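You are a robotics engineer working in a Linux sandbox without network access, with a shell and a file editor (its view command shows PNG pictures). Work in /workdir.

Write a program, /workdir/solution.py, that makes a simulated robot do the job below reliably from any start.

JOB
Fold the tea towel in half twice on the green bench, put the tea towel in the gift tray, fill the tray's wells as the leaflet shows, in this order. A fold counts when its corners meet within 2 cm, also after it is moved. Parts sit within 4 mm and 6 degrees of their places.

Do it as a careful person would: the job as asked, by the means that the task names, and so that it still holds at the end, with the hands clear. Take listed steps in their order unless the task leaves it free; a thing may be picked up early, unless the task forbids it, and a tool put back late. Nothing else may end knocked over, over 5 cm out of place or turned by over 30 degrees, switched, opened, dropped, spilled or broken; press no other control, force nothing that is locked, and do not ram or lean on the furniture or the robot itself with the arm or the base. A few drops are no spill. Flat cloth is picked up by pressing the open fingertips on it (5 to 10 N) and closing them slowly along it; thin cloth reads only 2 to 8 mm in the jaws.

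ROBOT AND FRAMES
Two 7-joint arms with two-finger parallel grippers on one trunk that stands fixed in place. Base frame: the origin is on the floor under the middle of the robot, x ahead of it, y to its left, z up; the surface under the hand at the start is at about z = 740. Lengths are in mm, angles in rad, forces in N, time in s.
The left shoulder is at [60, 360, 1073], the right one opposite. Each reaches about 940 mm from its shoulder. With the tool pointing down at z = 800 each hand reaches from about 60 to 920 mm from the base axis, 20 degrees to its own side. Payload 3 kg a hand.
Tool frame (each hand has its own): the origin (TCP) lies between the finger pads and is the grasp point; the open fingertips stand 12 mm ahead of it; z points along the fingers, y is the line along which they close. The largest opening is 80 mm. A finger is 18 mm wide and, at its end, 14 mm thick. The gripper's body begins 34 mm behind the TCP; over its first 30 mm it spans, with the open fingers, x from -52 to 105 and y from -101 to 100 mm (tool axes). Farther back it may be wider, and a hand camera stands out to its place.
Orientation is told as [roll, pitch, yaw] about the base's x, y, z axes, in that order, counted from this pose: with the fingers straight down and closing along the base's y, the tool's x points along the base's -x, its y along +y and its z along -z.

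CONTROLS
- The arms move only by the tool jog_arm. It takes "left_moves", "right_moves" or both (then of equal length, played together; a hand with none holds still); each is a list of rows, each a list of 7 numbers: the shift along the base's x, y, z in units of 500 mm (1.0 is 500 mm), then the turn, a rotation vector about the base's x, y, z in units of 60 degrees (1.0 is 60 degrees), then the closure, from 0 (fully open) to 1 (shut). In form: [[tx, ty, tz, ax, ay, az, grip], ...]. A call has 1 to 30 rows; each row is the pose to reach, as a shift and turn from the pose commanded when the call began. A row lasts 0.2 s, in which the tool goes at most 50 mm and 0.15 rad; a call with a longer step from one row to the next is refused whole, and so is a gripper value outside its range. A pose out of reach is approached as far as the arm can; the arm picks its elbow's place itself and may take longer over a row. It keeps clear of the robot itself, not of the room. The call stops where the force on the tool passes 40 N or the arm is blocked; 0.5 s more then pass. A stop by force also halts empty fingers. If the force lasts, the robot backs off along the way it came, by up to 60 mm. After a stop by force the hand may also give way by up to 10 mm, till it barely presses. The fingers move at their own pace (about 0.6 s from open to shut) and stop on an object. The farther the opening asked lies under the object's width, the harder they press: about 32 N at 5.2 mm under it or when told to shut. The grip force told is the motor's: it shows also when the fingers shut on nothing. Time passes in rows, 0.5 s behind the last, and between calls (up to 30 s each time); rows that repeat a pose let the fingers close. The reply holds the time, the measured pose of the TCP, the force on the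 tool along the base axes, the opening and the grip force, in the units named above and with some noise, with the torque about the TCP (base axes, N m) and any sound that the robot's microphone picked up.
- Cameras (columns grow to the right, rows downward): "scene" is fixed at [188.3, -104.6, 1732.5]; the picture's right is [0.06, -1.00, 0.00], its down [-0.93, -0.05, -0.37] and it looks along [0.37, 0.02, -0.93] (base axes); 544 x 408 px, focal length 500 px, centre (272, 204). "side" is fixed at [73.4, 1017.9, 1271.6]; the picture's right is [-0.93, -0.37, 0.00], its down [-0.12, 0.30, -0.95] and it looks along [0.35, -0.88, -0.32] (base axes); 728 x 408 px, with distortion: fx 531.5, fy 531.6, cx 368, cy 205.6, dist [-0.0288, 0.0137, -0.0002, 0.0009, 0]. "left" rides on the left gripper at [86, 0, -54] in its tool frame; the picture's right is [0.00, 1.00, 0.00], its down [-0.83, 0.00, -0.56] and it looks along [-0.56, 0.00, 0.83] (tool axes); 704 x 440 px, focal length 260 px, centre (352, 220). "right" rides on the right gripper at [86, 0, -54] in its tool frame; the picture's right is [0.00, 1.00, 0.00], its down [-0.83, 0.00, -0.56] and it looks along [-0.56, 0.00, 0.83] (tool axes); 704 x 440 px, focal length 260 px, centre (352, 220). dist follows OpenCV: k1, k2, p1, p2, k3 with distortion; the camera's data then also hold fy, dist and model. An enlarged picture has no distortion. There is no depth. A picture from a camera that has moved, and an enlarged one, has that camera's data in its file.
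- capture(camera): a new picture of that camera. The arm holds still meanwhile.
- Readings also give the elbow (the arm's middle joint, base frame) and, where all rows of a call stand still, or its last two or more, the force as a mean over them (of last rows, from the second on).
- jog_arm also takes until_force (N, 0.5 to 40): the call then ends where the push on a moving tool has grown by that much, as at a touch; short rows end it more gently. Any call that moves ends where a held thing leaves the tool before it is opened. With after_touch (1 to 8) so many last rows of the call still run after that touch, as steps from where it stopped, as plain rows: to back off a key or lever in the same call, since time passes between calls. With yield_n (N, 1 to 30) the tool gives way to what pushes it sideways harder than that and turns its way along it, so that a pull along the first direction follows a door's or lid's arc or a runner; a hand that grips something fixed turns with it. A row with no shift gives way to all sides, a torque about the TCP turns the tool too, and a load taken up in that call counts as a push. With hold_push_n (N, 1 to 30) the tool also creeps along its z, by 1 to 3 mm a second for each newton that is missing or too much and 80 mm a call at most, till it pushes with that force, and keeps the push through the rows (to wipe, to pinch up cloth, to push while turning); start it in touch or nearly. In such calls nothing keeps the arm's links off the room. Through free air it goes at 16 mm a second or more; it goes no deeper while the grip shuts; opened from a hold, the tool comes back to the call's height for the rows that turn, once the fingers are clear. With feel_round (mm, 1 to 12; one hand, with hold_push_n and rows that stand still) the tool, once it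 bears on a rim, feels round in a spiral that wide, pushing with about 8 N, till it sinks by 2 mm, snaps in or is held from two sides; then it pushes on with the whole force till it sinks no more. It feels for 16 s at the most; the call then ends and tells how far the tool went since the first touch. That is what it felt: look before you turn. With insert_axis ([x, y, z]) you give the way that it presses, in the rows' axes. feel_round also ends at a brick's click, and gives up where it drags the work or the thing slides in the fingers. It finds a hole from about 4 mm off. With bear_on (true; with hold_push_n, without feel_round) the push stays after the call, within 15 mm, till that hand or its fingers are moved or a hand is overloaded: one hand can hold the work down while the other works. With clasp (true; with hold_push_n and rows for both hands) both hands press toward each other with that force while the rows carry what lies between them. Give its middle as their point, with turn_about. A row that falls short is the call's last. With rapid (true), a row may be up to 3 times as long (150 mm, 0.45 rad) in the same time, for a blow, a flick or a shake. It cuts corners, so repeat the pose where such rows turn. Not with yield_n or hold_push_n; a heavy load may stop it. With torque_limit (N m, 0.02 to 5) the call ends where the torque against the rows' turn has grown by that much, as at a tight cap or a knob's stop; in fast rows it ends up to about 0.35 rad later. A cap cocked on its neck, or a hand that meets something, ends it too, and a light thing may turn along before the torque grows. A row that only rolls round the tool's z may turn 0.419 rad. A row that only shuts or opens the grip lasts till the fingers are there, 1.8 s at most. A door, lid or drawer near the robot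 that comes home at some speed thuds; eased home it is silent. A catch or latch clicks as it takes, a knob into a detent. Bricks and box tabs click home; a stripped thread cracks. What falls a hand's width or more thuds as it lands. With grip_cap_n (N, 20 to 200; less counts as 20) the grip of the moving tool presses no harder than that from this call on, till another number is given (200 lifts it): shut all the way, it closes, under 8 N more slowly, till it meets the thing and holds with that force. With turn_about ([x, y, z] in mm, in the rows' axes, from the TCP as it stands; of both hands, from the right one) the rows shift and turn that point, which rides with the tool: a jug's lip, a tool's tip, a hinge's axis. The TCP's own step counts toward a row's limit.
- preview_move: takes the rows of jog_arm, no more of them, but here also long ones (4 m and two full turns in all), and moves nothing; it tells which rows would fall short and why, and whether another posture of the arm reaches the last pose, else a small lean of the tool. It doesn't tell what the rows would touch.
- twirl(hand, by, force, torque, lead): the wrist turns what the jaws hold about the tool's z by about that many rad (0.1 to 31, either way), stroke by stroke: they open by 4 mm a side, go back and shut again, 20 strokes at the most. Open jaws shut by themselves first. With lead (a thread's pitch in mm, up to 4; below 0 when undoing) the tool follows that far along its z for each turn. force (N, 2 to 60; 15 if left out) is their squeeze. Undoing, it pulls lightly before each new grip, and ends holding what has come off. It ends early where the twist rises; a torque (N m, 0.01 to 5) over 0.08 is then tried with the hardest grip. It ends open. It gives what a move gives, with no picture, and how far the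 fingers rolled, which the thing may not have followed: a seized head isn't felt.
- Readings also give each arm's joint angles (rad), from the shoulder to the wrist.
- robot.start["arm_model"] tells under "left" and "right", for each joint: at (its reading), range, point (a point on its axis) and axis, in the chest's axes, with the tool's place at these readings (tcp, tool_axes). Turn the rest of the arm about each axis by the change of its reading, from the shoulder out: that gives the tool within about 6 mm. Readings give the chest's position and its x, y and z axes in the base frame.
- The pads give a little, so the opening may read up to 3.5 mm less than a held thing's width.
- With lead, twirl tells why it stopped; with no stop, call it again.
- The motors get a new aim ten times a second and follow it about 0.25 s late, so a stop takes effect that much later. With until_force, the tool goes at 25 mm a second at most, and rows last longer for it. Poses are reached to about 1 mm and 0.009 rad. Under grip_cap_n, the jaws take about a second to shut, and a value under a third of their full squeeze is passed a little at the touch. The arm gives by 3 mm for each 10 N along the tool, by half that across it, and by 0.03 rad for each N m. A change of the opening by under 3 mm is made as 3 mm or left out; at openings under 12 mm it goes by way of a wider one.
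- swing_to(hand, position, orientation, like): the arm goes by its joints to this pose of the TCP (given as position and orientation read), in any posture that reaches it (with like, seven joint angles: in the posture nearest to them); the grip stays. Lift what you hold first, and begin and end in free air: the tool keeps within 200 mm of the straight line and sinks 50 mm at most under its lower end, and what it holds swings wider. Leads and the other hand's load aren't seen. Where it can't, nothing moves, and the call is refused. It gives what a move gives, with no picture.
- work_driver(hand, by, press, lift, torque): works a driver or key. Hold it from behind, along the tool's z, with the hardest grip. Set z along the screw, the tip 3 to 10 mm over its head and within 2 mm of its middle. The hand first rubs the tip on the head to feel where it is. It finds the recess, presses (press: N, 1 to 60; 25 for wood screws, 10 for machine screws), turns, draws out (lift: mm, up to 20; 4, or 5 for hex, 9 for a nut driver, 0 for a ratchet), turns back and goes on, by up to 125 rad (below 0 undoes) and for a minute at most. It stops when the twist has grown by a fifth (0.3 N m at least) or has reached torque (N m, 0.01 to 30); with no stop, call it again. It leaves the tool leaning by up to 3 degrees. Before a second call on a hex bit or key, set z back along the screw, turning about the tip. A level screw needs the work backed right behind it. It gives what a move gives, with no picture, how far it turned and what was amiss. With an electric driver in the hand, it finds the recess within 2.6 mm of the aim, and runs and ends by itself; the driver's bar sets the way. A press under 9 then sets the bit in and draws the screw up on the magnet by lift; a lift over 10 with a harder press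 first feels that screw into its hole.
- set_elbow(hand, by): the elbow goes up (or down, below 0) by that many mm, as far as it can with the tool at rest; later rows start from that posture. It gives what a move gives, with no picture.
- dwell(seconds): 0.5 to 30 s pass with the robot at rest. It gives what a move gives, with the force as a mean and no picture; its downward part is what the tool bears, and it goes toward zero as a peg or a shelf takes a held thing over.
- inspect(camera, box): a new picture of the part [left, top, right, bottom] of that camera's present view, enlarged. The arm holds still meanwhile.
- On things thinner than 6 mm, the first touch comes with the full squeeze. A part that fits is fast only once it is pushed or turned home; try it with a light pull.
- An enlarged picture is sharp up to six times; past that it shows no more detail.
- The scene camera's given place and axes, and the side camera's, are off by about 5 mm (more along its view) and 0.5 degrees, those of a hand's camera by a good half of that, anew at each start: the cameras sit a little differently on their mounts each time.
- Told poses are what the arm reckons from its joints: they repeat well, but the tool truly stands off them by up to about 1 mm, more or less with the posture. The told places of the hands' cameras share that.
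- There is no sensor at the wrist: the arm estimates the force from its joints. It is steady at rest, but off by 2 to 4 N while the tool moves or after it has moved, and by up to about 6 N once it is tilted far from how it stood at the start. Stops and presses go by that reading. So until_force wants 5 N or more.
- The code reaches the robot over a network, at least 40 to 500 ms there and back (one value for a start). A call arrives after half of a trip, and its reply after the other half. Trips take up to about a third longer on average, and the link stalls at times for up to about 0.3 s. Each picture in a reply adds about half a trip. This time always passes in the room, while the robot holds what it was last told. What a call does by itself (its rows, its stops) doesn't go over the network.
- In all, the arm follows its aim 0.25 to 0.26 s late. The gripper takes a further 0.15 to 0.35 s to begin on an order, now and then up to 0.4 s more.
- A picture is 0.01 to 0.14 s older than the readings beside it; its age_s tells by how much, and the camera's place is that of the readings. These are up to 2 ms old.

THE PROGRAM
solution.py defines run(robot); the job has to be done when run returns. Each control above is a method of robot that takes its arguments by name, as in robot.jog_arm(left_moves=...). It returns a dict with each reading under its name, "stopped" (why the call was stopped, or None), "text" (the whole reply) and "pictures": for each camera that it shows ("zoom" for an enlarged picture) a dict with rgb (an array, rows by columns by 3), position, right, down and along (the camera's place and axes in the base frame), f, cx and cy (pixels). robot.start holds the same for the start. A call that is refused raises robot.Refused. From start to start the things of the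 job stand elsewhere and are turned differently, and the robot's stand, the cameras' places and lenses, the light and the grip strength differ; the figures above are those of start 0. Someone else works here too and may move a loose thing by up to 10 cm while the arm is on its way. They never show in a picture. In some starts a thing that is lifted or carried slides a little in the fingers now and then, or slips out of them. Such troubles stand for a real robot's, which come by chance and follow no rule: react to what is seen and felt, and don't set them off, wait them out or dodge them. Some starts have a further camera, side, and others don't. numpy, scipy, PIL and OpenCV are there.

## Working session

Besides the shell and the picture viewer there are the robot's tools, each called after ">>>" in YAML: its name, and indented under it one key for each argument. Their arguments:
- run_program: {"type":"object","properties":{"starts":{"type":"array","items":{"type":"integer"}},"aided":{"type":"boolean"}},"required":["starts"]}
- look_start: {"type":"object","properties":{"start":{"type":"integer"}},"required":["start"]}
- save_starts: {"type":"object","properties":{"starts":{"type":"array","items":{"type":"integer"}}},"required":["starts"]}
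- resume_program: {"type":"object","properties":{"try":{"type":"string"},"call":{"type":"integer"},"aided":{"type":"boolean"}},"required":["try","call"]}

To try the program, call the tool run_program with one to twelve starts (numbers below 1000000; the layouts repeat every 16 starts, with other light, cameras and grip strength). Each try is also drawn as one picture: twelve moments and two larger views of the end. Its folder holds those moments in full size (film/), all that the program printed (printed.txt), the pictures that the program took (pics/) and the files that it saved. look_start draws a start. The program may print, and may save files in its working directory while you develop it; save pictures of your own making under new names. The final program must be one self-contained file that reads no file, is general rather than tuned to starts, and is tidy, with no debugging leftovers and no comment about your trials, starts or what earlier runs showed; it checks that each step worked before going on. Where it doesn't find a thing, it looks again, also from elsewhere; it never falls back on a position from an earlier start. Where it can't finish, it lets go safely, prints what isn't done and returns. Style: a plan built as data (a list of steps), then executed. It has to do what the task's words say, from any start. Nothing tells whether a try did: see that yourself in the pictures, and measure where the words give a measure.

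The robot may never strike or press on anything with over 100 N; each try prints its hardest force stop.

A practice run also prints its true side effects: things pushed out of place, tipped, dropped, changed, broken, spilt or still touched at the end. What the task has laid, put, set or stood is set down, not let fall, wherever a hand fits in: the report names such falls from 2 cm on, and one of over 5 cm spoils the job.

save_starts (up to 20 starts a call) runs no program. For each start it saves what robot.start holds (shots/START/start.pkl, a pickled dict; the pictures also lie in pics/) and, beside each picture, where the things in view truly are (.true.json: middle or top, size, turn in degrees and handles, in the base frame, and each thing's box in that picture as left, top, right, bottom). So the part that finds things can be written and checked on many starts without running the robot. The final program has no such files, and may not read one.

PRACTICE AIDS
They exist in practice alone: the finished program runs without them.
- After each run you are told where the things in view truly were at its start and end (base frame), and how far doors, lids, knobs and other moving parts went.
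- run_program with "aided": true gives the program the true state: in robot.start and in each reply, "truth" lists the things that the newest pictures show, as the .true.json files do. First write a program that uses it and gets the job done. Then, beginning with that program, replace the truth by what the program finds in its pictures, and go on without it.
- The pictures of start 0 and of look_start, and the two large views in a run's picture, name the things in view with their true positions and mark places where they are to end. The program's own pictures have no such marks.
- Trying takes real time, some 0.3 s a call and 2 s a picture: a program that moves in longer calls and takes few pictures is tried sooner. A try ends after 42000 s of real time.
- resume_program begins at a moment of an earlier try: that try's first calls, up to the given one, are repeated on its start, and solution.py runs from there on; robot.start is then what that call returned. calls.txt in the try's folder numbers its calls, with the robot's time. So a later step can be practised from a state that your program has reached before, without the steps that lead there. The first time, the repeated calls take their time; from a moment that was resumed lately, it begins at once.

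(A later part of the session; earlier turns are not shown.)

```bash
cd /workdir && cat src/h_pack.py src/i_plan.py && cat exp/z5.py exp/common.py exp/dbg.py mk.sh pv.sh rs.sh
```

```text
def grid(xs, ys, zs):
    return np.array(np.meshgrid(xs, ys, zs)).reshape(3, -1).T


class Errand(namedtuple('Errand', 'part pick way place')):
    """A part with the poses for taking, carrying and setting it down."""

    def is_low(self):
        """Whether the part, should it slip, meets the bench before it leaves the fingers."""
        return self.way[:, 2].max() < self.pick[2] + 18


class Packer:
    """Moves the parts with the right hand, low over the bench and clear of their neighbours."""

    HAND = 'right'
    BITE = 10.0         # how far under a part's top the TCP holds it
    PLAY = 22.0         # how much wider than the top the jaws come down
    # Points on the gripper's body, its plug, its camera and the wrist, in tool axes.
    BODY = np.vstack([grid([-19, 19], np.linspace(-101, 101, 13), [-34, -70, -105]),
                      grid([-35, -53], [-17, 17], [-45, -82]), grid([55, 75, 95, 110], [-15, 15], [-48, -80]),
                      [[*55 * heading(angle), -108] for angle in np.arange(12) * math.pi / 6]])

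    def __init__(self, cell):
        self.cell, self.arms = cell, cell.arms
        self.errand, self.stood = None, {kind: [] for kind in LEAFLET}

    # -- looking

    def survey(self):
        """Looks down from one place after another until the tray and all parts are found."""
        cell = self.cell
        low, high = vec(cell.near + 4, cell.right_edge + 8), vec(cell.near + 700, cell.left_edge - 8)
        self.arms.opening[self.HAND] = 80.0
        cell.travel(left=cell.rest_pose('left'))
        pictures, relief = [], None
        for ahead, aside in [(130, 170), (130, 390), (340, 610), (340, 390), (340, 170), (130, 610),
                             (130, 800), (300, 800), (240, 500), (240, 280), (240, 60), (420, 280)]:
            xy = vec(cell.near + ahead, cell.right_edge + aside)
            view = airborne(self.HAND, xy, 1100, min(math.pi, easy_yaw(self.HAND, xy) + 2.35))
            view[4] = max(view[4], 0.4)
            if within_reach(self.HAND, view):
                cell.travel(right=view)
                pictures.append(cell.picture(self.HAND))
            if len(pictures) >= 5:
                tray = Tray(pictures, low, high)
                relief = Relief(pictures, low, high, tray, find_parts(pictures, low, high, tray, self.stood))
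                if len(relief.parts) == len(LEAFLET):
                    break
        self.arms.untwist(self.HAND, most=0.25)
        return relief

    def calibrate(self, tray):
        """Looks at the wells from four sides to learn how the camera sits on its mount."""
        cell = self.cell
        sightings = [[] for _ in tray.wells]
        for turn, height in (2.2, 380), (0.9, 260), (-0.9, 380), (-2.2, 260):
            yaw = easy_yaw(self.HAND, tray.strip) + turn
            cell.travel(right=cell.viewpoint(self.HAND, tray.strip, height, yaw, 0.4))
            picture = cell.picture(self.HAND)
            for mark, well, radius in zip(sightings, tray.wells, WELL_RADII):
                seen = find_circle(picture, well, WELL_RIM, radius, within=15)
                if seen is not None:
                    mark.append((picture, picture.pixels([*seen, WELL_RIM])))
        if sum(map(len, sightings)) < 11:
            raise Trouble('the wells do not show from all sides')
        cell.mount[self.HAND] = find_mount([mark for mark in sightings if mark], WELL_RIM)

    def pinpoint(self, near, z, radius, yaw, floor, colour=None):
        """The middle of a circle, seen from close above it."""
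        self.cell.travel(right=airborne(self.HAND, near, max(z + 90, floor), yaw))
        middle = find_circle(self.cell.picture(self.HAND), near, z, radius, colour)
        if middle is None:
            raise Trouble('something is no longer where it was seen')
        return middle

    # -- room for the hand

    def holding(self, kind, xy, foot, yaw, tilt):
        """The pose that holds a part standing on this level; it leans about the jaws' own line."""
        return pose(xy, foot + kind.height - self.BITE, yaw, tilt * heading(yaw))

    def lowest(self, relief, heights, kind, xy, yaw, tilt, play):
        """How low the TCP can go, at these places and yaws, before the hand meets something."""
        inner = kind.radius + play / 2
        fingers = np.vstack([grid([-9, 9], [inner, inner + 14], [12]), grid([-9, 9], [inner + 26], [-20])])
        points = np.vstack([self.BODY, fingers, fingers * [1, -1, 1]]) @ tool_axes(pose((0, 0), 0, 0, (tilt, 0))).T
        turned = np.exp(1j * yaw)[..., None] * (points[:, 0] + 1j * points[:, 1])
        below = relief.view.at(heights, xy[..., None, :] + np.stack([turned.real, turned.imag], axis=-1))
        return (below - points[:, 2]).max(axis=-1)

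    def best_hold(self, relief, heights, kind, xy, foot, tilt, wish):
        """The pose with the most room around it, turned as little as may be from a wished yaw."""
        options, yaws = [], easy_yaw(self.HAND, xy) + np.linspace(-2.4, 2.4, 49)
        for yaw, lowest in zip(yaws, self.lowest(relief, heights, kind, xy, yaws, tilt, self.PLAY)):
            p = self.holding(kind, xy, foot, yaw, tilt)
            if within_reach(self.HAND, p) and within_reach(self.HAND, shifted(p, dz=50)):
                options.append((min(p[2] - lowest, 16) - 0.6 * abs(yaw - wish), p))
        return max(options, key=lambda option: option[0], default=(-math.inf, None))

    def plan(self, relief, part, xy, foot):
        """The errand that brings a part to a place on this level, or None where there is no room."""
        heights, options = relief.without(part), []
        for tilt in 0, 0.2, -0.2, 0.3, 0.4, -0.4, 0.5, 0.6, -0.6, -0.75:
            room, place = self.best_hold(relief, heights, part.kind, xy, foot, tilt, 0.0)
            if place is not None:
                room_there, pick = self.best_hold(relief, heights, part.kind, part.xy, part.foot, tilt, place[3])
                options.append((min(room, room_there), min(room, room_there) - 3 * abs(tilt), pick, place))
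        room, _, pick, place = max(options, key=lambda option: option[1], default=(0, 0, None, None))
        return Errand(part, pick, self.low_way(relief, part, pick, place), place) if room > 3 else None

    def plan_aside(self, relief, part):
        """An errand to the free strip to the right of the tray, a low one if there is any."""
        cell, errands = self.cell, []
        room = ndimage.distance_transform_edt(relief.without(part) < BENCH + 5) * relief.view.step
        spots = grid(cell.near + np.arange(60, 480, 30), cell.right_edge + vec(75, 150), [0])[:, :2]
        spots = [xy for xy in spots if 330 < norm(xy - SHOULDER[self.HAND]) < 750 and relief.view.at(room, xy) > 50]
        for xy in spots[:5]:
            errands += filter(None, [self.plan(relief, part, xy, BENCH)])
            if errands and errands[-1].is_low():
                break
        return min(errands, key=lambda errand: errand.way[:, 2].max(), default=None)

    def low_way(self, relief, part, pick, place):
        """From above one pose to above the other: round things where there is room, else just over them."""
        view, heights, kind, tilt = relief.view, relief.without(part), part.kind, pick[4:] @ heading(pick[3])
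        ground = view.highest(relief.without(part, 200), kind.girth + 8)

        def yaw_and_foot(xy):
            gone, left = (np.linalg.norm(xy - p[:2], axis=-1) for p in (pick, place))
            yaw = np.interp(gone / (gone + left + 0.01), [0.15, 0.6], [pick[3], place[3]])
            return yaw, np.maximum(np.maximum(view.at(ground, xy) + 13 * (view.at(ground, xy) > BENCH), BENCH + 7),
                                   self.lowest(relief, heights, kind, xy, yaw, tilt, 0) + 6 + self.BITE - kind.height)

        lifts = cv2.resize(yaw_and_foot(view.xy[::2, ::2])[1], heights.shape[::-1]) - BENCH
        out = np.linalg.norm(view.xy - SHOULDER[self.HAND] - 170 * pick[4:], axis=-1)
        barred = np.pad(((out < 280) | (out > REACH + 25))[10:-10, 10:-10], 10, constant_values=True)
        track = view.easiest_track(view.highest(lifts, 6) + 0.1 * view.highest(lifts, 18) - 5 + 150 * barred,
                                   pick[:2], place[:2])
        way = np.array([self.holding(kind, xy, foot, yaw, tilt) for xy, yaw, foot in zip(track, *yaw_and_foot(track))])
        way[:, 2] = ndimage.maximum_filter1d(way[:, 2], 3)
        rises = np.diff(way[:, 2], prepend=pick[2], append=place[2])
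        kept = (np.arange(len(way)) % 5 == 0) | (np.abs(rises[:-1]) > 3) | (np.abs(rises[1:]) > 3)
        return np.repeat(way, kept * (1 + (rises[:-1] > 15)), axis=0)

    # -- the hand on the parts

    def check_hold(self, kind):
        if abs(self.arms.width(self.HAND) - 2 * kind.radius) > 6:
            raise Trouble(f'the {kind.name} is not between the fingers')

    def bring(self, relief, errand):
        """Takes a part and brings it to just above its place."""
        arms, kind, (part, pick, _, place) = self.arms, errand.part.kind, errand
        floor = max(p.foot + p.kind.height for p in relief.parts if norm(p.xy - part.xy) < 170) + 25
        arms.opening[self.HAND] = 2 * kind.radius + self.PLAY
        pick[:2] = self.pinpoint(part.xy, part.foot + kind.height, kind.radius, pick[3], floor, kind.colour)
        self.errand = errand._replace(way=self.low_way(relief, part, pick, place))
        arms.go(right=[at_height(pick, arms.aim[self.HAND][2]), shifted(pick, dz=self.BITE + 22)])
        if arms.move(step=5, options={'until_force': 10}, right=pick):
            raise Trouble(f'the hand met something at the {kind.name}')
        arms.set_jaws(0, self.HAND)
        self.check_hold(kind)
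        arms.go(right=self.errand.way, rest=1)
        self.check_hold(kind)

    def lower(self, place):
        """Goes down until the part bears on something; tells how far above its place that is."""
        for force in 6, 10:
            self.arms.move(step=4, options={'until_force': force}, right=shifted(place, dz=-5))
            short = self.arms.measured(self.HAND)[2] - place[2]
            if short < 3:
                break
        return short

    def release(self):
        arms = self.arms
        arms.set_jaws(2 * self.errand.part.kind.radius + self.PLAY, self.HAND)
        arms.move(step=30, right=shifted(arms.aim[self.HAND], dz=70))
        self.stood[self.errand.part.kind].append(arms.aim[self.HAND][:2])
        self.errand = None

    def put_back(self):
        """Stands a part that is still in the hand where it was taken, and lets go."""
        arms = self.arms
        if self.errand:
            part, pick, way, _ = self.errand
            if arms.holds(self.HAND) and arms.width(self.HAND) > 2 * part.kind.radius - 6:
                here = arms.aim[self.HAND]
                back = way[int(np.argmin([norm(p[:2] - here[:2]) for p in way]))::-1] + vec(0, 0, 12, 0, 0, 0)
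                arms.move(right=[at_height(here, max(here[2], back[0][2])), *back])
                self.lower(pick)
            self.release()

    def set_aside(self, relief, parts, urgent):
        """Stands one of these parts aside: one with a low way, and of such an urgent one."""
        errands = []
        for part in sorted(parts, key=lambda part: (not urgent(part), part.xy[1])):
            errands += filter(None, [self.plan_aside(relief, part)])
            if errands and errands[-1].is_low():
                break
        if not errands:
            raise Trouble('the hand has no room to stand a part aside')
        errand = errands[-1] if errands[-1].is_low() else errands[0]
        self.bring(relief, errand)
        self.lower(errand.place)
        self.release()

    def seat(self, relief, errand, well):
        """Brings a part to its well and feels it in."""
        arms, place = self.arms, errand.place
        place[:2] = self.pinpoint(relief.tray.wells[well], WELL_RIM, WELL_RADII[well], place[3], 940)
        self.bring(relief, errand)
        if self.lower(place) > 3:
            arms.jog({self.HAND: [(arms.aim[self.HAND], 0)] * 3}, hold_push_n=12, feel_round=4, insert_axis=[0, 0, -1])
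        if arms.measured(self.HAND)[2] > place[2] + 14:
            raise Trouble(f'the {errand.part.kind.name} does not go into its well')
        self.release()


class Job:
    """The steps of the plan; each one looks before it acts and checks what it has done."""

    def __init__(self, robot):
        self.cell = Cell(robot)
        self.packer = Packer(self.cell)
        self.towel = self.spreader = self.folder = self.outline = self.relief = None

    def look_round(self):
        self.cell.survey()
        self.packer.calibrate(self.take_stock().tray)

    def take_stock(self):
        self.relief = self.packer.survey()
        return self.relief

    def is_in_the_way(self, part):
        depth, y = part.xy[0] - self.cell.near, part.xy[1]
        return (y > self.towel.right_y - 150 or y > self.towel.tray_side - 60 and depth < 440
                or part.kind is FLASK and depth < 430 and y > self.relief.tray.compartment[1] - 200
                or part.kind is TIN and not self.is_aside(part))

    def is_aside(self, part):
        return part.xy[1] < self.relief.tray.corners()[:, 1].min() - 70

    def clear_bench(self):
        for _ in range(2 * len(LEAFLET)):
            relief = self.take_stock()
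            self.towel = Towel(self.cell, relief.tray)
            if not any(map(self.is_in_the_way, relief.parts)):
                break
            self.packer.set_aside(relief, itertools.filterfalse(self.is_aside, relief.parts), self.is_in_the_way)
        self.spreader, self.folder = Spreader(self.towel), Folder(self.towel)

    def spread(self):
        self.outline = self.spreader.spread()

    def fold_once(self):
        self.outline = self.folder.fold_once(self.outline)
        self.check_size('the first fold', SHORT, LONG / 2 - 22)

    def fold_again(self):
        self.outline = self.folder.fold_again(self.outline)
        self.check_size('the second fold', LONG / 2, SHORT / 2)

    def check_size(self, fold, length, width):
        seen = self.outline.box()[2:]
        if not (-10 < seen[0] - length < 35 and -25 < seen[1] - width < 30):
            raise Trouble(f'after {fold} the towel measures {seen[0]:.0f} by {seen[1]:.0f} mm')

    def put_in_tray(self):
        self.outline = self.folder.put_in_tray(self.towel.packet(self.outline.middle, BENCH), self.relief.tray)
        self.check_size('the move to the tray', LONG / 2, SHORT / 2)
        self.relief = None

    def fill_well(self, well):
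        relief, kind = self.relief or self.take_stock(), LEAFLET[well]
        for _ in range(3):
            if relief.is_filled(well):
                return
            parts = [part for part in relief.loose_parts() if part.kind is kind]
            if not parts:
                raise Trouble(f'no {kind.name} stands on the bench')
            errands = [self.packer.plan(relief, part, relief.tray.wells[well], TRAY_FLOOR) for part in parts]
            if any(errands):
                self.packer.seat(relief, min(filter(None, errands), key=lambda errand: sum(errand.way[:, 2] - errand.pick[2])), well)
            else:
                crowd = [part for part in relief.loose_parts() if norm(part.xy - parts[0].xy) < 160]
                self.packer.set_aside(relief, crowd, lambda part: part.kind is not kind)
            relief = self.take_stock()
        if not relief.is_filled(well):
            raise Trouble(f'the {kind.name} does not stand in its well')

    def let_go(self):
        """Puts down whatever is held and takes the hands clear."""
        self.relief = None
        self.packer.put_back()
        if self.towel:
            self.towel.put_down()
        self.cell.rest(*HANDS)


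# What a step is for, what it does, how many steps to go back where it fails, and how often.
Step = namedtuple('Step', 'goal action back tries')

PLAN = [
    Step('find the bench and the tray', Job.look_round, 0, 3),
    Step('stand the parts clear of the folding place', Job.clear_bench, 0, 6),
    Step('spread the towel', Job.spread, 0, 2),
    Step('fold the towel in half', Job.fold_once, 1, 12),
    Step('fold the towel in half again', Job.fold_again, 2, 8),
    Step('find the tray again', Job.take_stock, 0, 3),
    Step('put the towel in the tray', Job.put_in_tray, 4, 5),
    *(Step(f'stand the {kind.name} in well {well + 1}', functools.partial(Job.fill_well, well=well), 0, 6)
      for well, kind in enumerate(LEAFLET)),
    Step('take the hands clear', Job.let_go, 0, 1),
]


def run(robot):
    job, failures, at = Job(robot), Counter(), 0
    while at < len(PLAN):
        step = PLAN[at]
        try:
            step.action(job)
            at += 1
        except (Trouble, robot.Refused) as trouble:
            print(f'Could not {step.goal}: {trouble}.')
            job.let_go()
            failures[at] += 1
            if failures[at] == step.tries:
                print('Not done:', '; '.join(step.goal for step in PLAN[at:]))
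                return
            at -= step.back
    print('The job is done.')

def run(robot):
    robot,j,true=resumed(robot,380,0); T=j.towel; c=j.cell; A=c.arms; E=380; F=j.folder; robot.order=[1,2,3,0]
    def st(tag,o=None):
        q=robot.cor[robot.order]; ax=vec(1,0) if o is None else o.box()[1]*np.sign(o.box()[1][0]); d=(q-q[3])[:,:2]
        print(tag,'y',d@across(ax),'x',d@ax,'z',q[:,2]-740,true(gap)[:7],o and (np.round(o.box()[2:]),np.round(o.box()[0]),round(angle_of(ax),2),q[3,:2]),[A.width(h) for h in HANDS])
        if o: u,v=c.picture('right').pixels([*o.middle,745]); robot.inspect(camera='right',box=[int(u-170),max(0,int(v-122)),int(u+170),min(439,int(v+122))])
    try:
        if A.width('left')<20:
            A.opening.update(left=0,right=0); pair=Pair.through(A.aim['right'][:2],A.aim['left'][:2])
            T.draw_in(pair.at(E+191,55)); o=Outline(T.overview(vec(E+200,55)).view,E+3); print(o.box(),o.view.near_edge(E))
            hook(Towel,'check_hold',before=lambda *a:st(' held'))
            o=F.fold_again(o)
        else: o=T.packet(vec(E+100,20),BENCH)
        st('fold',o); st('tray',F.put_in_tray(o,j.tray))
    except Exception: print('CRASH',traceback.format_exc()[-340:])
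def spy_views(robot,t):
    views=[]; pic=t.cell.picture; last={}
    def picture(h): last['p']=pic(h); return last['p']
    t.cell.picture=picture
    def keep(o,tag):
        p=last['p']; m=o.box()[0]; v=TopView(p,m-(200,265),m+(200,265),step=2.0)
        at=(p.pixels(np.dstack([v.xy,np.full(v.xy.shape[:2],742)]))-0.5).clip(-9999,9999).astype(np.float32)
        im=np.clip(cv2.remap(np.ascontiguousarray(p.rgb),at,None,cv2.INTER_LINEAR)*1.2,0,255).astype(np.uint8)[:200,:265].copy()
        if robot.cor is not None:
            for c in robot.cor: i=(c[:2]-v.low)/2; cv2.circle(im,(int(i[1]),int(i[0])),3,(255,0,0),-1)
        im=np.ascontiguousarray(im[::-1,::-1]); cv2.putText(im,f'#{robot.n} {tag}',(3,12),0,0.42,(255,255,0)); views.append(im)
        cv2.imwrite('views.png',np.hstack(views)[...,::-1])
    return keep
class Enough(BaseException): pass
def flat(robot):
    c=robot.cor; i=np.argsort(c[:,0]); n=c[i[:2]][np.argsort(c[i[:2],1])]; f=c[i[2:]][np.argsort(c[i[2:],1])]; d=lambda a,b:norm((a-b)[:2])
    return f"N{450-d(*n):.0f} F{450-d(*f):.0f} R{320-d(n[0],f[0]):.0f} L{320-d(n[1],f[1]):.0f} z{(np.r_[n[:,2],f[:,2]]-741).astype(int).tolist()}".replace(', ',',')
def gap(robot):
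    c=robot.cor; d=np.sort(np.linalg.norm(c[:,None]-c[None],axis=-1)[np.triu_indices(4,1)])
    if d[-1]>200: o=c[np.argsort(c[:,1])]; return f"GAPS {d[0]:.0f} {d[1]:.0f} "+' '.join(str((q[np.argmax(q[:,2])]-q[np.argmin(q[:,2])]).round().astype(int).tolist()) for q in (o[:2],o[2:])).replace(', ',',')
    o=c[np.argsort(c[:,2])]; return f"GAP {d[-1]:.0f} "+str((o-vec(*c.mean(0)[:2],740)).round().astype(int).tolist()).replace(', ',',')
def hook(obj,name,before=None,after=None):
    f=getattr(obj,name)
    def g(*a,**k):
        if before: before(*a,**k)
        r=f(*a,**k)
        if after: after(r,*a,**k)
        return r
    setattr(obj,name,g)
def spied(robot,cap=1e9):
    """development only: logs the steps against the truth"""
    robot=Spy(robot); global print
    print=lambda *a:(robot.log.write(f'## #{robot.n} {robot.t:.0f}s '+' '.join(str(x) for x in a).replace('\n','').replace('array','')+'\n'),robot.log.flush())
    np.set_printoptions(precision=1,suppress=True); S={'last':'start'}
    def keep(t,o,tag):
        S['keep'](o,tag)
    def init(r,t,*a): S['keep']=spy_views(robot,t)
    hook(Towel,'__init__',after=init)
    true=lambda f:f(robot) if robot.cor is not None else ''
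    def found(o,t):
        _,_,L,W=o.box(); print(f"{S['last']} {L:.0f}x{W:.0f} a{o.area/1440:.0f} k{max(o.fill(c,30) for c in o.corners()):.1f}".replace(', ',','),true(flat),'FLAT'*bool(o.lies_flat())); keep(t,o,S['last'])
        if robot.t>cap: raise Enough
    hook(Towel,'find',after=found)
    for n in 'open_out','turn_over','lay_afresh','shake_out','smooth','open_dog_ears': hook(Spreader,n,before=lambda *a,n=n:S.update(last=n))
    hook(Spreader,'draw_diagonal',after=lambda r,*a:print(f' diag {r:.0f}'))
    def sized(j,fold,*a):
        S['last']=fold.split()[-1 if 'tray' in fold else 1]; o=j.outline; m,ax,L,W=o.box(); ax=ax*np.sign(ax[0]); ln=lambda p,d:round(norm(np.subtract(*o.edges(p,d,20))))
        try: more='' if 'first' in fold else f"w{ln(m-85*ax,across(ax))},{ln(m+85*ax,across(ax))} l{ln(m+55*across(ax),ax)},{ln(m-55*across(ax),ax)}"
        except Trouble: more='?'
        print(S['last'],f'{L:.0f}x{W:.0f}',more,true(gap),np.round(m-j.relief.tray.compartment) if 'tray' in fold else ''); keep(j.towel,j.outline,S['last'])
    hook(Job,'check_size',before=sized)
    hook(Towel,'over_the_edge',before=lambda t,*a:print(' pleats',[t.arms.width(h) for h in HANDS]))
    hook(Towel,'stretch_and_lay',before=lambda t,*a:print(' pleats',[t.arms.width(h) for h in HANDS]))
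    hook(Towel,'take_hold',after=lambda r,t,h,*a,**k:print(' gath',[round(t.gathered[x]) for x in h]))
    hook(Packer,'lower',after=lambda r,k,*a:print(f' lower {k.errand.part.kind.name} {r:.1f} up{k.errand.way[:,2].max()-k.errand.pick[2]:.0f}'))
    hook(Packer,'survey',after=lambda r,k:len(r.parts)==4 or print('survey only',[p.kind.name for p in r.parts]))
    return robot,S,true
def resumed(robot,near,by,cap=1e9):
    robot,S,true=spied(robot,cap); j=Job(robot); c=j.cell; c.near,c.left_edge,c.right_edge=near,by+640,by-640; c.arms.opening.update(left=80,right=80)
    T=Tray.__new__(Tray); T.strip=vec(near+170,by-382); T.along=vec(1,0); T.compartment=T.strip+(0,139); T.wells=[T.strip+(1.5-i)*WELL_PITCH*T.along for i in range(4)]
    j.tray=T; j.towel=Towel(c,T); j.spreader,j.folder=Spreader(j.towel),Folder(j.towel)
    return robot,j,true
SIDE56=None
def side(robot,xyz,half,cam=None):
    d=cam or SIDE56; v=np.asarray(xyz,float)-d['position']; z=v@d['along']; u=d['cx']+d['f']*(v@d['right'])/z; w=d['cy']+d['f']*(v@d['down'])/z; h=d['f']*half/z
    try: robot.inspect(camera='side',box=[max(0,int(u-h*1.4)),max(0,int(w-h)),min(727,int(u+h*1.4)),min(407,int(w+h))])
    except robot.Refused as e: print('side',e)
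def rel(robot,T,tag):
    """corners in the frame of the hands: ahead of their line, and outwards of the nearer / left hand"""
    l,r=(T.arms.measured(h)[:2] for h in HANDS); u=unit(l-r); c=robot.cor; wide=norm(l-r)>250
    out=[[(q[:2]-l)@-across(u),max((q[:2]-l)@u,(r-q[:2])@u) if wide else (q[:2]-l)@u,q[2]-740] for q in c]
    print(' ',tag,str(np.round(out).astype(int).tolist()).replace(', ',','),'top',int(robot.T['tea towel'][0]['top_z']-740))
def watch(robot):
    hook(Towel,'land',before=lambda t,*a:rel(robot,t,'pleated'),after=lambda r,t,*a:rel(robot,t,'landed'))
    hook(Towel,'check_hold',before=lambda t,*a:rel(robot,t,'held'))

import traceback
class Spy:
    """development only: logs every call"""
    def __init__(s,robot):
        s.r=robot; s.Refused=robot.Refused; s.t=0; s.start=robot.start; s.n=0; s.log=open('log.txt','w'); s.cor=None; s.T={}; s.note(robot.start,'start')
    def note(s,l,name):
        f=lambda v:'['+' '.join(f'{x:.0f}' for x in v)+']'
        st=[x.name for x in traceback.extract_stack()[4:-2] if x.name not in('jog','move','go','call','run','picture','<lambda>','g','real_run')]
        t=f"{s.n} {name} {'>'.join(st[-3:])}"
        s.t=l.get('time',s.t)
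        if 'time' in l: t+=f" t={l['time']:.0f} {l['stopped'] or ''}"+''.join(f" | {h[0]} {f(l[h+'_position'])} F{f(l[h+'_ft_force'])} w{l[h+'_width']} J{','.join(f'{x:.1f}' for x in np.array(l[h+'_joint angles'])[[0,1,2,4,6]])}" for h in ('left','right'))
        if 'out of reach' in l.get('text',''): t+=' REACH '+' '.join(x for x in l['text'].split('\n') if 'out of reach' in x)[:200]
        tt={}
        for th in l.get('truth',[]) or []:
            tt.setdefault(th['name'],[]).append(th)
            if th['name']=='tea towel':
                c=np.array(th['own_corners'])
                if s.cor is None or np.abs(c-s.cor).max()>1: t+='\n      '+' '.join(f(x) for x in c)+f" open {th['lies_open']} top {th['top_z']}"
                s.cor=c; s.open=th['lies_open']
        s.T.update(tt)
        s.log.write(t+'\n'); s.log.flush()
    def __getattr__(s,name):
        def call(**k):
            s.n+=1; l=getattr(s.r,name)(**k); s.note(l,name); return l
        return call
    def say(s,tag):
        c=s.cor
        t=f"#{s.n} {tag} open {s.open} z{c[:,2].astype(int)-740} sides {[round(norm(c[i]-c[(i+1)%4])) for i in range(4)]} diag {round(norm(c[0]-c[2]))} {round(norm(c[1]-c[3]))}"
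        print(t); s.log.write(t+'\n'); s.log.flush()
#!/bin/bash
cd /workdir; cat src/[a-y]_*.py exp/dbg.py exp/common.py exp/zig.py exp/$1.py > solution.py; python -m pyflakes solution.py 2>/dev/null || python -m py_compile solution.py; date
#!/bin/bash
cd /workdir; ./mk.sh $1 >/dev/null; echo "$2" >> solution.py
#!/bin/bash
# rs.sh : the marked lines of the newest try
cd /workdir; d=$(ls -d runs/*_start* | sort | tail -1); grep '^##' $d/log.txt | sed -E 's/^## #[0-9]+ [0-9]+s +//; s/\. +/ /g; s/ +/ /g; s/\.\]/]/g' | grep -v -E '^(gath|pleats)' | cut -c1-${W:-220}; R=${R:-} python zm.py ${d#runs/} ${1:-5} ${2:-310} >/dev/null 2>&1; date +%T
```

```bash
cd /workdir && cat src/f_job.py
```

```text
# Where to pinch, the line along which the fingers close, their opening, the way in which
# the cloth leads from there to the other hand, and whether the fingertips stand on it.
Pinch = namedtuple('Pinch', 'spot closing opening lead on_cloth', defaults=[True])


class Pair(namedtuple('Pair', 'middle angle span lean at_hem')):
    """Both hands on a line that runs from the right to the left one, leaning apart.

    Their jaws close across that line, except those of a hand that holds the hems by their faces.
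    """

    @classmethod
    def through(cls, right, left, lean=0.0, at_hem=None):
        line = left - right
        return cls((right + left) / 2, nearest_turn(angle_of(line), math.pi / 2), norm(line), lean, at_hem)

    def at(self, x, y, angle=math.pi / 2):
        return self._replace(middle=vec(x, y), angle=angle)

    def hem_at(self, x, y, angle):
        return self.at(*vec(x, y) - self.at(0, 0, angle).spot(self.at_hem), angle)

    def spot(self, hand):
        return self.middle + OUTWARDS[hand][1] * heading(self.angle) * self.span / 2

    def apart(self, span):
        """Side by side, as the hands come and go."""
        return self._replace(angle=np.clip(self.angle, 0.9, math.pi - 0.9), span=max(self.span, span), lean=0, at_hem=None)

    def poses(self, high, ahead=0.0, tip=0.0):
        """The hands this high over the bench, shifted and with the fingers tipped across their line."""
        poses, forwards = {}, -across(heading(self.angle))
        for hand, side in zip(HANDS, (1, -1)):
            z, yaw, lean = TOUCH + high, self.angle - (math.pi if hand == 'left' else 0), self.lean
            if hand == self.at_hem:
                aloft = np.interp(high, [17, 35], [0, 1])
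                z, yaw, lean = z + 15 * aloft, yaw - side * math.pi / 2, 0.3 + 0.3 * aloft
            poses[hand] = airborne(hand, self.spot(hand) + ahead * forwards, z, yaw,
                                   tip * forwards - side * lean * heading(self.angle))
        return poses


class Towel:
    """Looking at the towel and handling it; it is always laid by drawing it along as it comes down."""

    def __init__(self, cell, tray):
        self.cell, self.arms = cell, cell.arms
        near_hem = max(cell.near + np.interp(cell.near, [330, 430], [45, 35]), 305)
        self.hems = {-1: near_hem, 1: near_hem + SHORT}
        reach = SHOULDER['right'][1] + math.sqrt(REACH ** 2 - (self.hems[1] - 40 - SHOULDER['right'][0]) ** 2)
        self.tray_side = tray.corners()[:, 1].max()
        self.right_y = min(max(min(reach - 20, reach / 2 + 15), self.tray_side + 65), cell.left_edge - 530)
        self.middle = vec(near_hem + SHORT / 2, self.right_y + LONG / 2)
        self.gathered = {}

    # -- looking

    def outline(self, hand, level=BENCH + 2, step=1.5):
        cell = self.cell
        return Outline(TopView(cell.picture(hand), (cell.near - 20, cell.right_edge),
                               (cell.near + WORK_DEPTH, cell.left_edge + 20), level, step))

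    def overview(self, xy, height=420.0):
        """The outline from above, by the right hand's camera unless that hand holds the towel."""
        cell = self.cell
        if self.arms.holds('right'):
            cell.travel(left=cell.viewpoint('left', xy, height, ahead=0.45))
            return self.outline('left')
        cell.travel(opening=80, left=cell.rest_pose('left'),
                    right=cell.viewpoint('right', (xy[0], min(xy[1], self.right_y + 130)), height, ahead=0.5))
        self.arms.untwist(*HANDS)
        return self.outline('right')

    def find(self):
        """Looks from one place after another until the whole towel shows."""
        outlines = []
        for shift in (0, 0), (-60, -330), (90, 0), (90, -330):
            with contextlib.suppress(Trouble):
                outlines.append(self.overview(self.middle + shift))
                if outlines[-1].whole():
                    break
        if not outlines:
            raise Trouble('the towel is nowhere to be seen')
        return max(outlines, key=lambda outline: outline.area)

    def packet(self, xy, floor):
        """The outline of the twice folded towel, seen from straight above its fold."""
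        cell = self.cell
        cell.travel(opening=80, left=cell.rest_pose('left'), right=cell.viewpoint('right', xy, 280, math.pi / 2, 0.45))
        self.arms.untwist(*HANDS)
        return Outline(self.outline('right', floor + 4, 1.0).view, cell.near + 3)

    def close_look(self, places, yaws):
        cell = self.cell
        cell.travel(**{hand: cell.viewpoint(hand, xy, 200, yaws[hand]) for hand, xy in places.items()})
        return {hand: self.outline(hand) for hand in places}

    # -- the fingers on the cloth

    def stance(self, hand, pinch, turn=0.0):
        """The pose for a pinch, leaning only about the line along which the fingers close."""
        out = pinch.spot - SHOULDER[hand]
        side = across(pinch.closing) * math.copysign(1, across(pinch.closing) @ out)
        lean = min(0.55, max(0.0, norm(out) - REACH) / 170 / max(0.2, side @ unit(out)))
        easy = easy_yaw(hand, pinch.spot)
        if lean > 0.22:
            yaw = nearest_turn(angle_of(-side), easy)
        else:
            yaw = nearest_turn(angle_of(side), easy - np.clip(turn / 2, -0.85, 0.85), math.pi)
        return pose(pinch.spot, TOUCH + 5 + 7 * lean, yaw, side * lean)

    def touch_down(self, hands):
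        """Sinks slowly until the fingertips bear on the bench or on a pile of cloth."""
        aims = self.arms.aim
        while hands:
            stopped = self.arms.move(step=1, options={'until_force': 14},
                                     **{hand: at_height(aims[hand], TOUCH - 1 + 7 * norm(aims[hand][4:])) for hand in hands})
            others = [hand for hand in hands if stopped and hand not in stopped]
            hands = others if len(others) < len(hands) else []

    def press(self, strokes, push):
        """With the fingertips pressed down, takes each hand through its shifts and openings."""
        self.touch_down(list(strokes))
        rows = {}
        for hand, stroke in strokes.items():
            start = self.arms.aim[hand]
            rows[hand] = [(start, self.arms.opening[hand])] * 2
            rows[hand] += [(shifted(start, *shift), opening) for shift, opening in stroke]
        return self.arms.jog(rows, hold_push_n=push)

    def pleat(self, hands):
        """Closes the fingers along the cloth, so that it rises between them."""
        self.gathered.update({hand: self.arms.opening[hand] for hand in hands})
        if self.press({hand: [(vec(0, 0), self.gathered[hand] * part) for part in np.linspace(0.8, 0, 5)]
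                       for hand in hands}, 9.0):
            self.arms.set_jaws(0, *hands)

    def unpleat(self, slides):
        """Presses the pleats down and strokes them open while the hands slide so far; then rises."""
        self.press({hand: [(slide * part, self.gathered[hand] * part) for part in np.linspace(0.2, 1, 5)]
                    for hand, slide in slides.items()}, 8.0)
        self.arms.rise(50, *slides)

    def take_hold(self, hands, least=TWO_SHEETS, lift=22.0):
        """Pleats the cloth and tries the hold with a small lift; a hand with too little tries again, wider."""
        arms, stances = self.arms, dict(self.arms.aim)
        for attempt in range(3):
            if attempt:
                arms.opening.update({hand: min(80.0, self.gathered[hand] + 10) for hand in hands})
                arms.move(step=5, rest=1, **{hand: stances[hand] for hand in hands})
            self.pleat(hands)
            arms.move(step=8, rest=2, **{hand: at_height(arms.aim[hand], TOUCH + lift) for hand in hands})
            hands = [hand for hand in hands if arms.width(hand) < least]
            if not hands:
                return
        raise Trouble('the towel does not come between the fingers')

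    def scoop(self, hand, y):
        """One finger turns up the hems that overhang the bench; the other closes on them."""
        near = self.cell.near
        lean = np.interp(near, [240, 320], [0.285, 0.36])       # less where the robot's stand is close
        closing, deep = vec(math.cos(lean), math.sin(lean)), 3.5 - 80 * math.sin(lean)

        def row(out, high, opening):
            x, z = vec(near - out, BENCH + high) + opening / 2 * closing + 12 * across(closing)
            return pose((x, y), z, -OUTWARDS[hand][1] * math.pi / 2, (lean, 0)), opening

        way = (38, deep, 80), (6, deep, 80), (6, 6, 80), (2, 9, 24), (-2, 8, 0)
        self.cell.travel(opening=80, **{hand: row(*way[0])[0]})
        for start, end in itertools.pairwise(way):
            if self.arms.jog({hand: [row(*point) for point in np.linspace(start, end, 8)[1:]] + [row(*end)]}):
                raise Trouble('the hand met something at the hem')
        if self.arms.width(hand) < TWO_SHEETS:
            raise Trouble('the hems are not between the fingers')

    def pinch(self, pinches, rise=0.0):
        """Pinches the cloth up; tells for each hand the yaw that has it leading inwards."""
        stances, yaws = {}, {}
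        for hand, pinch in pinches.items():
            turn = nearest_turn(angle_of(-OUTWARDS[hand]) - angle_of(pinch.lead), 0)
            stances[hand] = shifted(self.stance(hand, pinch, turn), dz=rise if pinch.on_cloth else 0)
            easy = easy_yaw(hand, self.middle + OUTWARDS[hand] * LONG / 2)
            yaws[hand] = np.clip(stances[hand][3] + turn, easy - WRIST_TRAVEL + 0.5, easy + WRIST_TRAVEL - 0.5)
            self.arms.opening[hand] = pinch.opening
        self.cell.travel(**stances)
        pressed = [hand for hand, pinch in pinches.items() if pinch.on_cloth]
        if pressed:
            self.take_hold(pressed)
        for hand in pinches.keys() - pressed:
            self.arms.move(step=1, **{hand: shifted(stances[hand], dz=-3.7)})
            self.arms.set_jaws(0, hand)
            self.gathered[hand] = 45.0
        if not all(TWO_SHEETS < self.arms.width(hand) < 20 for hand in pinches):
            raise Trouble('the towel is not between the fingers')
        return yaws

    def check_hold(self, *hands):
        for hand in hands:
            if not self.arms.holds(hand):
                raise Trouble(f'the towel has slipped out of the {hand} hand')

    def let_go(self, *hands):
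        """Opens just above the bench and rises."""
        arms = self.arms
        hands = [hand for hand in hands if arms.opening[hand] < 80]
        if hands:
            arms.move(**{hand: at_height(arms.aim[hand], max(arms.aim[hand][2], TOUCH + 7)) for hand in hands})
            arms.set_jaws(80, *hands)
            arms.rise(50, *hands)

    # -- carrying it by its tips

    def lift(self, starts):
        self.arms.raise_elbows(*starts)
        rises = {}
        for hand, start in starts.items():
            here = self.arms.aim[hand]
            rises[hand] = airborne(hand, here[:2], (here[2] + start[2]) / 2, here[3])
        self.arms.go(step=40, rest=2, within=25, **{hand: [rises[hand], starts[hand]] for hand in starts})
        self.check_hold(*starts)

    def path(self, hand, end, way, length, drag):
        """The poses that lay hanging cloth of this length behind the hand."""
        profile = [(length + drag, length + 15), (length, length - 30), (length / 2, length / 2 - 18),
                   (35, 24), (0, 10)]
        return [airborne(hand, end[:2] - way * back, TOUCH + high, end[3]) for back, high in profile]

    def path_over_edge(self, hand, end):
        """The poses that let the towel down in front of the bench and draw it in over the edge."""
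        near = self.cell.near
        profile = [(max(near, 330), SHORT), (near - 33, SHORT), (near - 33, SHORT - 90), (near + 30, 130),
                   (near + 130, 70), (end[0] - 35, 24), (end[0], 10)]
        return [airborne(hand, (x, end[1]), TOUCH + high, end[3]) for x, high in profile]

    def lay(self, hand, end, way, length, drag):
        """Lifts the towel clear and lays it, moving along way, until the hand is at end."""
        path = self.path(hand, end, way, length, drag)
        self.lift({hand: path[0]})
        self.arms.untwist(hand)
        self.arms.go(step=30, **{hand: path[1:]})
        self.check_hold(hand)

    def stretch_and_lay(self, yaws, way, inset, longest):
        """Pulls the hanging towel taut between the hands and lays it across the bench; tells their span."""
        arms = self.arms
        span = np.clip(norm(arms.aim['left'][:2] - arms.aim['right'][:2]) - 15, 300, longest - 15)
        end, drag = vec(self.hems[way], self.right_y) + inset, min(50, 72 - inset[0])
        ends = {'right': pose(end, 0, yaws['right']), 'left': pose(end + (0, span), 0, yaws['left'])}
        path = self.path_over_edge if way > 0 else functools.partial(self.path, way=vec(way, 0), length=SHORT - 20, drag=drag)
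        self.lift({hand: path(hand, end)[0] for hand, end in ends.items()})
        arms.move(step=10, options={'until_force': 5.5}, left=shifted(arms.aim['left'], dy=longest - span))
        self.check_hold(*HANDS)
        taut = arms.aim['left'][1] - arms.aim['right'][1]
        ends['left'][1] = ends['right'][1] + 0.96 * taut
        arms.go(step=30, within=20, **{hand: path(hand, end) for hand, end in ends.items()})
        self.check_hold(*HANDS)
        return taut

    def put_down(self):
        """Lays whatever the hands still hold on the free part of the bench and lets go."""
        arms = self.arms
        held = [hand for hand in HANDS if arms.holds(hand) and arms.aim[hand][2] > TOUCH + 130]
        self.let_go(*(hand for hand in HANDS if not arms.holds(hand) or arms.aim[hand][2] < TOUCH + 30))
        if len(held) == 2:
            middle = (arms.aim['left'][:2] + arms.aim['right'][:2]) / 2
            ends = {hand: arms.aim[hand][:2] - middle + (self.middle[0], max(middle[1], self.right_y + 130))
                    for hand in HANDS}
            arms.move(step=30, **{hand: [airborne(hand, ends[hand], z, arms.aim[hand][3])
                                         for z in (max(arms.aim[hand][2], 1000), TOUCH + 22)] for hand in HANDS})
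        elif held:
            hand = held[0]
            self.cell.rest(HANDS[hand == 'left'])
            end = pose(self.middle + OUTWARDS[hand] * 160, 0, arms.aim[hand][3])
            start = airborne(hand, self.middle - OUTWARDS[hand] * 60, TOUCH + 420, end[3])
            arms.move(step=30, **{hand: [airborne(hand, arms.aim[hand][:2], start[2], end[3]), start,
                                         airborne(hand, end[:2], TOUCH + 20, end[3])]})
        if any(arms.holds(hand) and arms.aim[hand][2] > TOUCH + 45 for hand in HANDS):
            arms.move(step=30, **{hand: airborne(hand, arms.aim[hand][:2], TOUCH + 40, arms.aim[hand][3])
                                  for hand in HANDS if arms.holds(hand)})
        self.let_go(*HANDS)

    # -- carrying it by a line across it

    def follow(self, *stations, **how):
        self.arms.go(**{hand: [station[hand] for station in stations] for hand in HANDS}, **how)

    def come_down(self, pair, opening):
        """From apart to where the hands all but touch the cloth."""
        self.cell.travel(opening=opening, **pair.apart(220).poses(200))
        self.follow(pair.poses(100), pair.poses(20), pair.poses(8), rest=1)

    def part(self, pair):
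        """The hands open, rise and go apart."""
        self.arms.opening.update(left=80.0, right=80.0)
        ends = pair.apart(330).poses(250)
        self.arms.move(**ends)
        for hand in HANDS:
            if norm(self.arms.aim[hand][:3] - ends[hand][:3]) > 40:
                self.arms.swing(hand, ends[hand])

    def over_the_edge(self, pair, y, length):
        """Lets the cloth hang down in front of the bench, whose edge smooths it as it is drawn in."""
        edge = pair.at(self.cell.near, y)
        turning = pair.at(max(pair.middle[0], 500), (pair.middle[1] + 2 * y) / 3, pair.angle / 2 + math.pi / 4)
        self.follow(pair.poses(100), turning.poses(length + 30), edge.poses(length + 30, -33, -0.3),
                    step=35, rest=3, within=25)
        self.check_hold(*HANDS)
        self.follow(edge.poses(length - 40, -33, -0.4), edge.poses(55, 10, -0.4), edge.poses(40, 50, -0.4), within=25)

    def draw_in(self, *way):
        """Drags the cloth along the way and lets go low over the bench."""
        def station(pair, high, ahead=0.0):
            return pair.poses(high, ahead, -0.4 * math.sin(pair.angle))

        end = way[-1]
        self.follow(*(station(pair, 35) for pair in way[:-1]), station(end, 35, -40), station(end, 17), step=25)
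        self.check_hold(*HANDS)
        self.arms.set_jaws(40, *HANDS)
        self.follow(*(station(end, high, 35 * math.sin(end.angle)) for high in (26, 90)), step=30, within=40)
        self.part(end)


class Spreader:
    """Opens the heap out between the hands, then lays it afresh and turns it over until it is flat."""

    FLAP = 80.0         # of the hem that is left lying on top when the towel is turned over

    def __init__(self, towel):
        self.towel, self.cell, self.arms = towel, towel.cell, towel.arms
        self.choices = np.random.default_rng(0)

    def spread(self, passes=45, done=()):
        towel, done, troubles = self.towel, list(done), 0
        for _ in range(passes):
            outline = towel.find()
            if outline.lies_flat() and norm(outline.middle - towel.middle) < 90:
                return outline
            move = self.next_move(outline, done, troubles)
            try:
                move(outline, troubles)
                done, troubles = [] if move in (self.shake_out, self.open_out) else [*done, move], 0
            except Trouble as trouble:
                print(f'While spreading the towel: {trouble}.')
                troubles += 1
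                towel.put_down()
                self.cell.rest(*HANDS)
        raise Trouble('the towel does not come to lie flat')

    def next_move(self, outline, done, troubles):
        """Chooses by how the towel lies and by the moves done since it was opened out."""
        _, axis, length, width = outline.box()
        if outline.middle[1] < self.towel.tray_side + 60 or outline.lies_folded() or troubles % 5 == 4:
            return self.shake_out
        if (troubles > 2 or len(done) > 16 or outline.area < 0.58 * LONG * SHORT or abs(axis[0]) > 0.45
                or not (436 if len(done) > 3 else 395) < length < 495 or width < 195):
            return self.open_out
        if done[-1:] == [self.lay_afresh]:
            return self.smooth
        if done[-1:] == [self.turn_over] and max(map(outline.bluntness, outline.corners()[:2])) > 0.1:
            return self.open_dog_ears
        if done[-1:] != [self.smooth] and self.hem_is_in_front(outline):
            return self.lay_afresh
        return self.open_out if done[-2:] == [self.turn_over] * 2 else self.turn_over

    def shake_out(self, outline, troubles):
        """Lifts the towel by its top layer alone, so that it falls open, and brings it to the free place."""
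        corner = outline.corner(unit(vec(-1, 1)))
        spot = outline.thickest() if troubles else corner + 65 * unit(outline.middle - corner)
        spot = spot + min(troubles, 2) * self.choices.uniform(-12, 12, 2)
        self.cell.rest('left')
        self.towel.pinch({'right': Pinch(spot, across(unit(spot - SHOULDER['right'])), 38.0, vec(0, 1))}, 12)
        self.arms.rise(150, 'right')
        self.towel.put_down()

    # -- from a heap to a sheet

    def open_out(self, outline, troubles):
        towel = self.towel
        tips = self.sharp_tips(outline)
        tip = tips[self.choices.integers(np.clip(troubles, 1, len(tips)))]
        for _ in range(3):
            self.cell.rest('right')
            taut = self.draw_diagonal(tip)
            towel.let_go('left')
            outline = towel.overview(towel.middle)
            tip = self.upper_corner(outline)
            if taut > 470 and self.turn_open(outline, tip):
                break
            towel.let_go(*HANDS)
        towel.let_go(*HANDS)

    def sharp_tips(self, outline):
        """The outline's tips that the left hand gets to, the most corner-like one first."""
        tips = {tuple(tip.round(-1)): (tip, inwards)
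                for tip, inwards in (outline.tip(heading(angle)) for angle in np.arange(12) * math.pi / 6)}
        return sorted(tips.values(), key=lambda tip: 70 * outline.fill(tip[0]) - norm(tip[0] - outline.middle)
                      + 3 * max(0, norm(tip[0] - SHOULDER['left']) - REACH)
                      + 3 * max(0, 270 - norm(tip[0] - SHOULDER['left']))
                      + 9 * max(0, self.cell.near + 10 - tip[0][0]))

    def take_tips(self, tips, rise=0.0):
        """Gathers each tip from both sides, after a close look at it."""
        looks = {hand: nearest_turn(angle_of(inwards), easy_yaw(hand, tip), math.pi)
                 for hand, (tip, inwards) in tips.items()}
        outlines = self.towel.close_look({hand: tip + 15 * inwards for hand, (tip, inwards) in tips.items()}, looks)
        pinches = {}
        for hand, (tip, inwards) in tips.items():
            tip, inwards = outlines[hand].tip(-inwards, tip, 45)
            spot, half = outlines[hand].cross_section(tip + 40 * inwards, across(inwards))
            if half >= 28:
                pinches[hand] = Pinch(spot, across(inwards), np.clip(2 * half - 22, 42, 80), inwards)
            else:
                pinches[hand] = Pinch(spot - 10 * inwards, across(inwards), 79.0, inwards, False)
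        return self.towel.pinch(pinches, rise)

    def draw_diagonal(self, tip):
        """Hung from one tip, the towel ends in the opposite corner; it is stretched between the two."""
        towel = self.towel
        yaws = self.take_tips({'left': tip}, 6)
        end = pose((towel.middle[0], towel.right_y + 490), 0, yaws['left'])
        towel.lay('left', end, vec(0, 1), 490, 40)
        self.cell.travel(right=self.cell.viewpoint('right', end[:2] - vec(0, 420), 300, 0.8))
        yaws.update(self.take_tips({'right': towel.outline('right').tip(vec(0, -1))}))
        return towel.stretch_and_lay(yaws, -1, (22, 0), 510)

    def upper_corner(self, outline):
        """Of the corners that the diagonal lay shows, the one whose stripes run on over the middle."""
        behind = self.towel.middle + (240, 20)
        corners = [outline.tip(unit(vec(1, 0) + 0.5 * OUTWARDS[hand]), behind, 315) for hand in HANDS]
        upper = outline.weave(vec(self.towel.hems[-1] + 117, (corners[0][0][1] + corners[1][0][1]) / 2))
        unlike = [abs(nearest_turn(outline.weave(tip + 55 * inwards) - upper, 0, math.pi / 2))
                  for tip, inwards in corners]
        return corners[int(np.argmin([max(u, 0.14) - 1e-4 * c[0][0] for u, c in zip(unlike, corners)]))]

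    def turn_open(self, outline, corner):
        """Turns the upper corner over like a page and lays the towel from its long edge, if it has one."""
        towel = self.towel
        if corner[0][1] > towel.right_y + 240:
            tips, yaws = {'left': corner}, {'right': self.arms.aim['right'][3]}
            far_end = self.arms.aim['right'][:2] - vec(0, 35)
        else:
            tips, yaws = {'right': corner, 'left': outline.tip(vec(0, 1))}, {}
            far_end = tips['left'][0]
            towel.let_go('right')
        if norm(far_end - corner[0]) < 395:
            return False
        yaws.update(self.take_tips(tips))
        towel.stretch_and_lay(yaws, 1, (-10, 40), 400)
        towel.unpleat({hand: 24 * OUTWARDS[hand] + (16, 0) for hand in HANDS})
        return True

    # -- from a sheet to a flat one

    def near_corners(self, outline):
        return {hand: outline.tip(unit(vec(-1, 0) + 0.8 * OUTWARDS[hand])) for hand in HANDS}

    def hem_is_in_front(self, outline):
        corners = self.near_corners(outline)
        hem = corners['left'][0] - corners['right'][0]
        return (395 < norm(hem) < 475 and abs(hem[0]) < 0.45 * hem[1]
                and min(tip[0] for tip, _ in corners.values()) > self.cell.near)

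    def take_hem(self, outline, flap, inset, opening):
        """Pleats both ends of a line that runs this far from the near hem."""
        middle, axis, length, _ = outline.box()
        spots = []
        for out in -axis, axis:
            on_line = outline.edges(middle + out * (length / 2 - 60), across(axis))[1] - flap * across(axis)
            spots.append(outline.edges(on_line, out)[1] - inset * out)
        pair = Pair.through(*spots)
        self.towel.come_down(pair, opening)
        self.towel.take_hold(HANDS)
        return pair

    def lay_afresh(self, outline, troubles):
        """Hangs the towel from its near hem and lays it again, with that hem over the bench's edge."""
        towel, flap = self.towel, 38.0 + 3 * troubles
        pair = self.take_hem(outline, flap, 30, 46.0 + 6 * troubles)
        edge, length = pair.at(self.cell.near, towel.middle[1]), SHORT - flap - 18
        towel.follow(pair.poses(length + 30), edge.poses(length + 30, length + 150), step=35, rest=3, within=25)
        towel.check_hold(*HANDS)
        towel.follow(edge.poses(length + 10, length + 145), edge.poses(length - 28, length + 37), edge.poses(65, 120),
                     edge.poses(55, 10, -0.3), edge.poses(35, -22, -0.3), within=20)
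        towel.check_hold(*HANDS)
        self.arms.set_jaws(60, *HANDS)
        towel.follow(edge.poses(120, 30), within=40)
        self.draw_back(towel.overview(towel.middle))

    def draw_back(self, outline):
        """Slides the far corners back, so that the near hem comes in over the edge."""
        starts, strokes = {}, {}
        for hand, corner, out in zip(HANDS, outline.corners()[2:], outline.bisectors()[2:]):
            way = vec(np.clip(self.towel.hems[1] - corner[0], 80, 145), 0) + 3 * OUTWARDS[hand]
            end = airborne(hand, corner - 25 * out + way, TOUCH)
            starts[hand] = shifted(end, *-way, 7 + 12 * norm(end[4:]))
            strokes[hand] = [(way * part, 0) for part in np.linspace(0.1, 1, 10)]
        self.cell.travel(opening=0, **starts)
        self.towel.press(strokes, 6.0)
        self.arms.rise(50, *HANDS)

    def iron(self, outline, left, right):
        """Ploughs these two corners open, presses them down and draws the towel taut between them."""
        arms, outs, glides = self.arms, {'left': outline.bisectors()[left], 'right': outline.bisectors()[right]}, {}
        corners = {hand: outline.corner(out) for hand, out in outs.items()}
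        for hand, close in self.towel.close_look(corners, dict.fromkeys(HANDS, 0.0)).items():
            corner = close.corner(outs[hand], corners[hand])
            run_up, beyond = (60, 12) if close.bluntness(corner) > 0.1 else (20, -8)
            end = airborne(hand, corner + beyond * outs[hand], TOUCH)
            glides[hand] = [shifted(end, *-back * outs[hand], high + 12 * norm(end[4:]))
                            for back, high in ((run_up, 11), (14, 9), (0, 3.5))]
        self.cell.travel(opening=0, **{hand: glide[0] for hand, glide in glides.items()})
        arms.move(step=8, **glides)
        self.towel.press({hand: [(out * slide, 0) for slide in (3, 6, 9, 12)] for hand, out in outs.items()}, 6.0)
        arms.rise(50, *HANDS)

    def open_dog_ears(self, outline, _):
        self.iron(outline, 1, 0)

    def smooth(self, outline, _):
        """Irons along both diagonals, or only in front while a far corner is tucked under."""
        tucked = max(map(outline.bluntness, outline.corners()[2:])) > 0.15
        for left, right in [(1, 0)] if tucked else [(2, 0), (1, 3)]:
            self.iron(outline, left, right)

    def turn_over(self, outline, troubles):
        """Turns what is tucked under to the top, where it falls open as the towel is laid."""
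        towel, body = self.towel, SHORT - self.FLAP
        pair = self.take_hem(outline, self.FLAP, self.choices.uniform(18, 26), 54.0 + 6 * troubles)
        towel.over_the_edge(pair, towel.middle[1], body - 20)
        towel.draw_in(pair.at(towel.hems[-1] + body - 10, towel.middle[1]))
```

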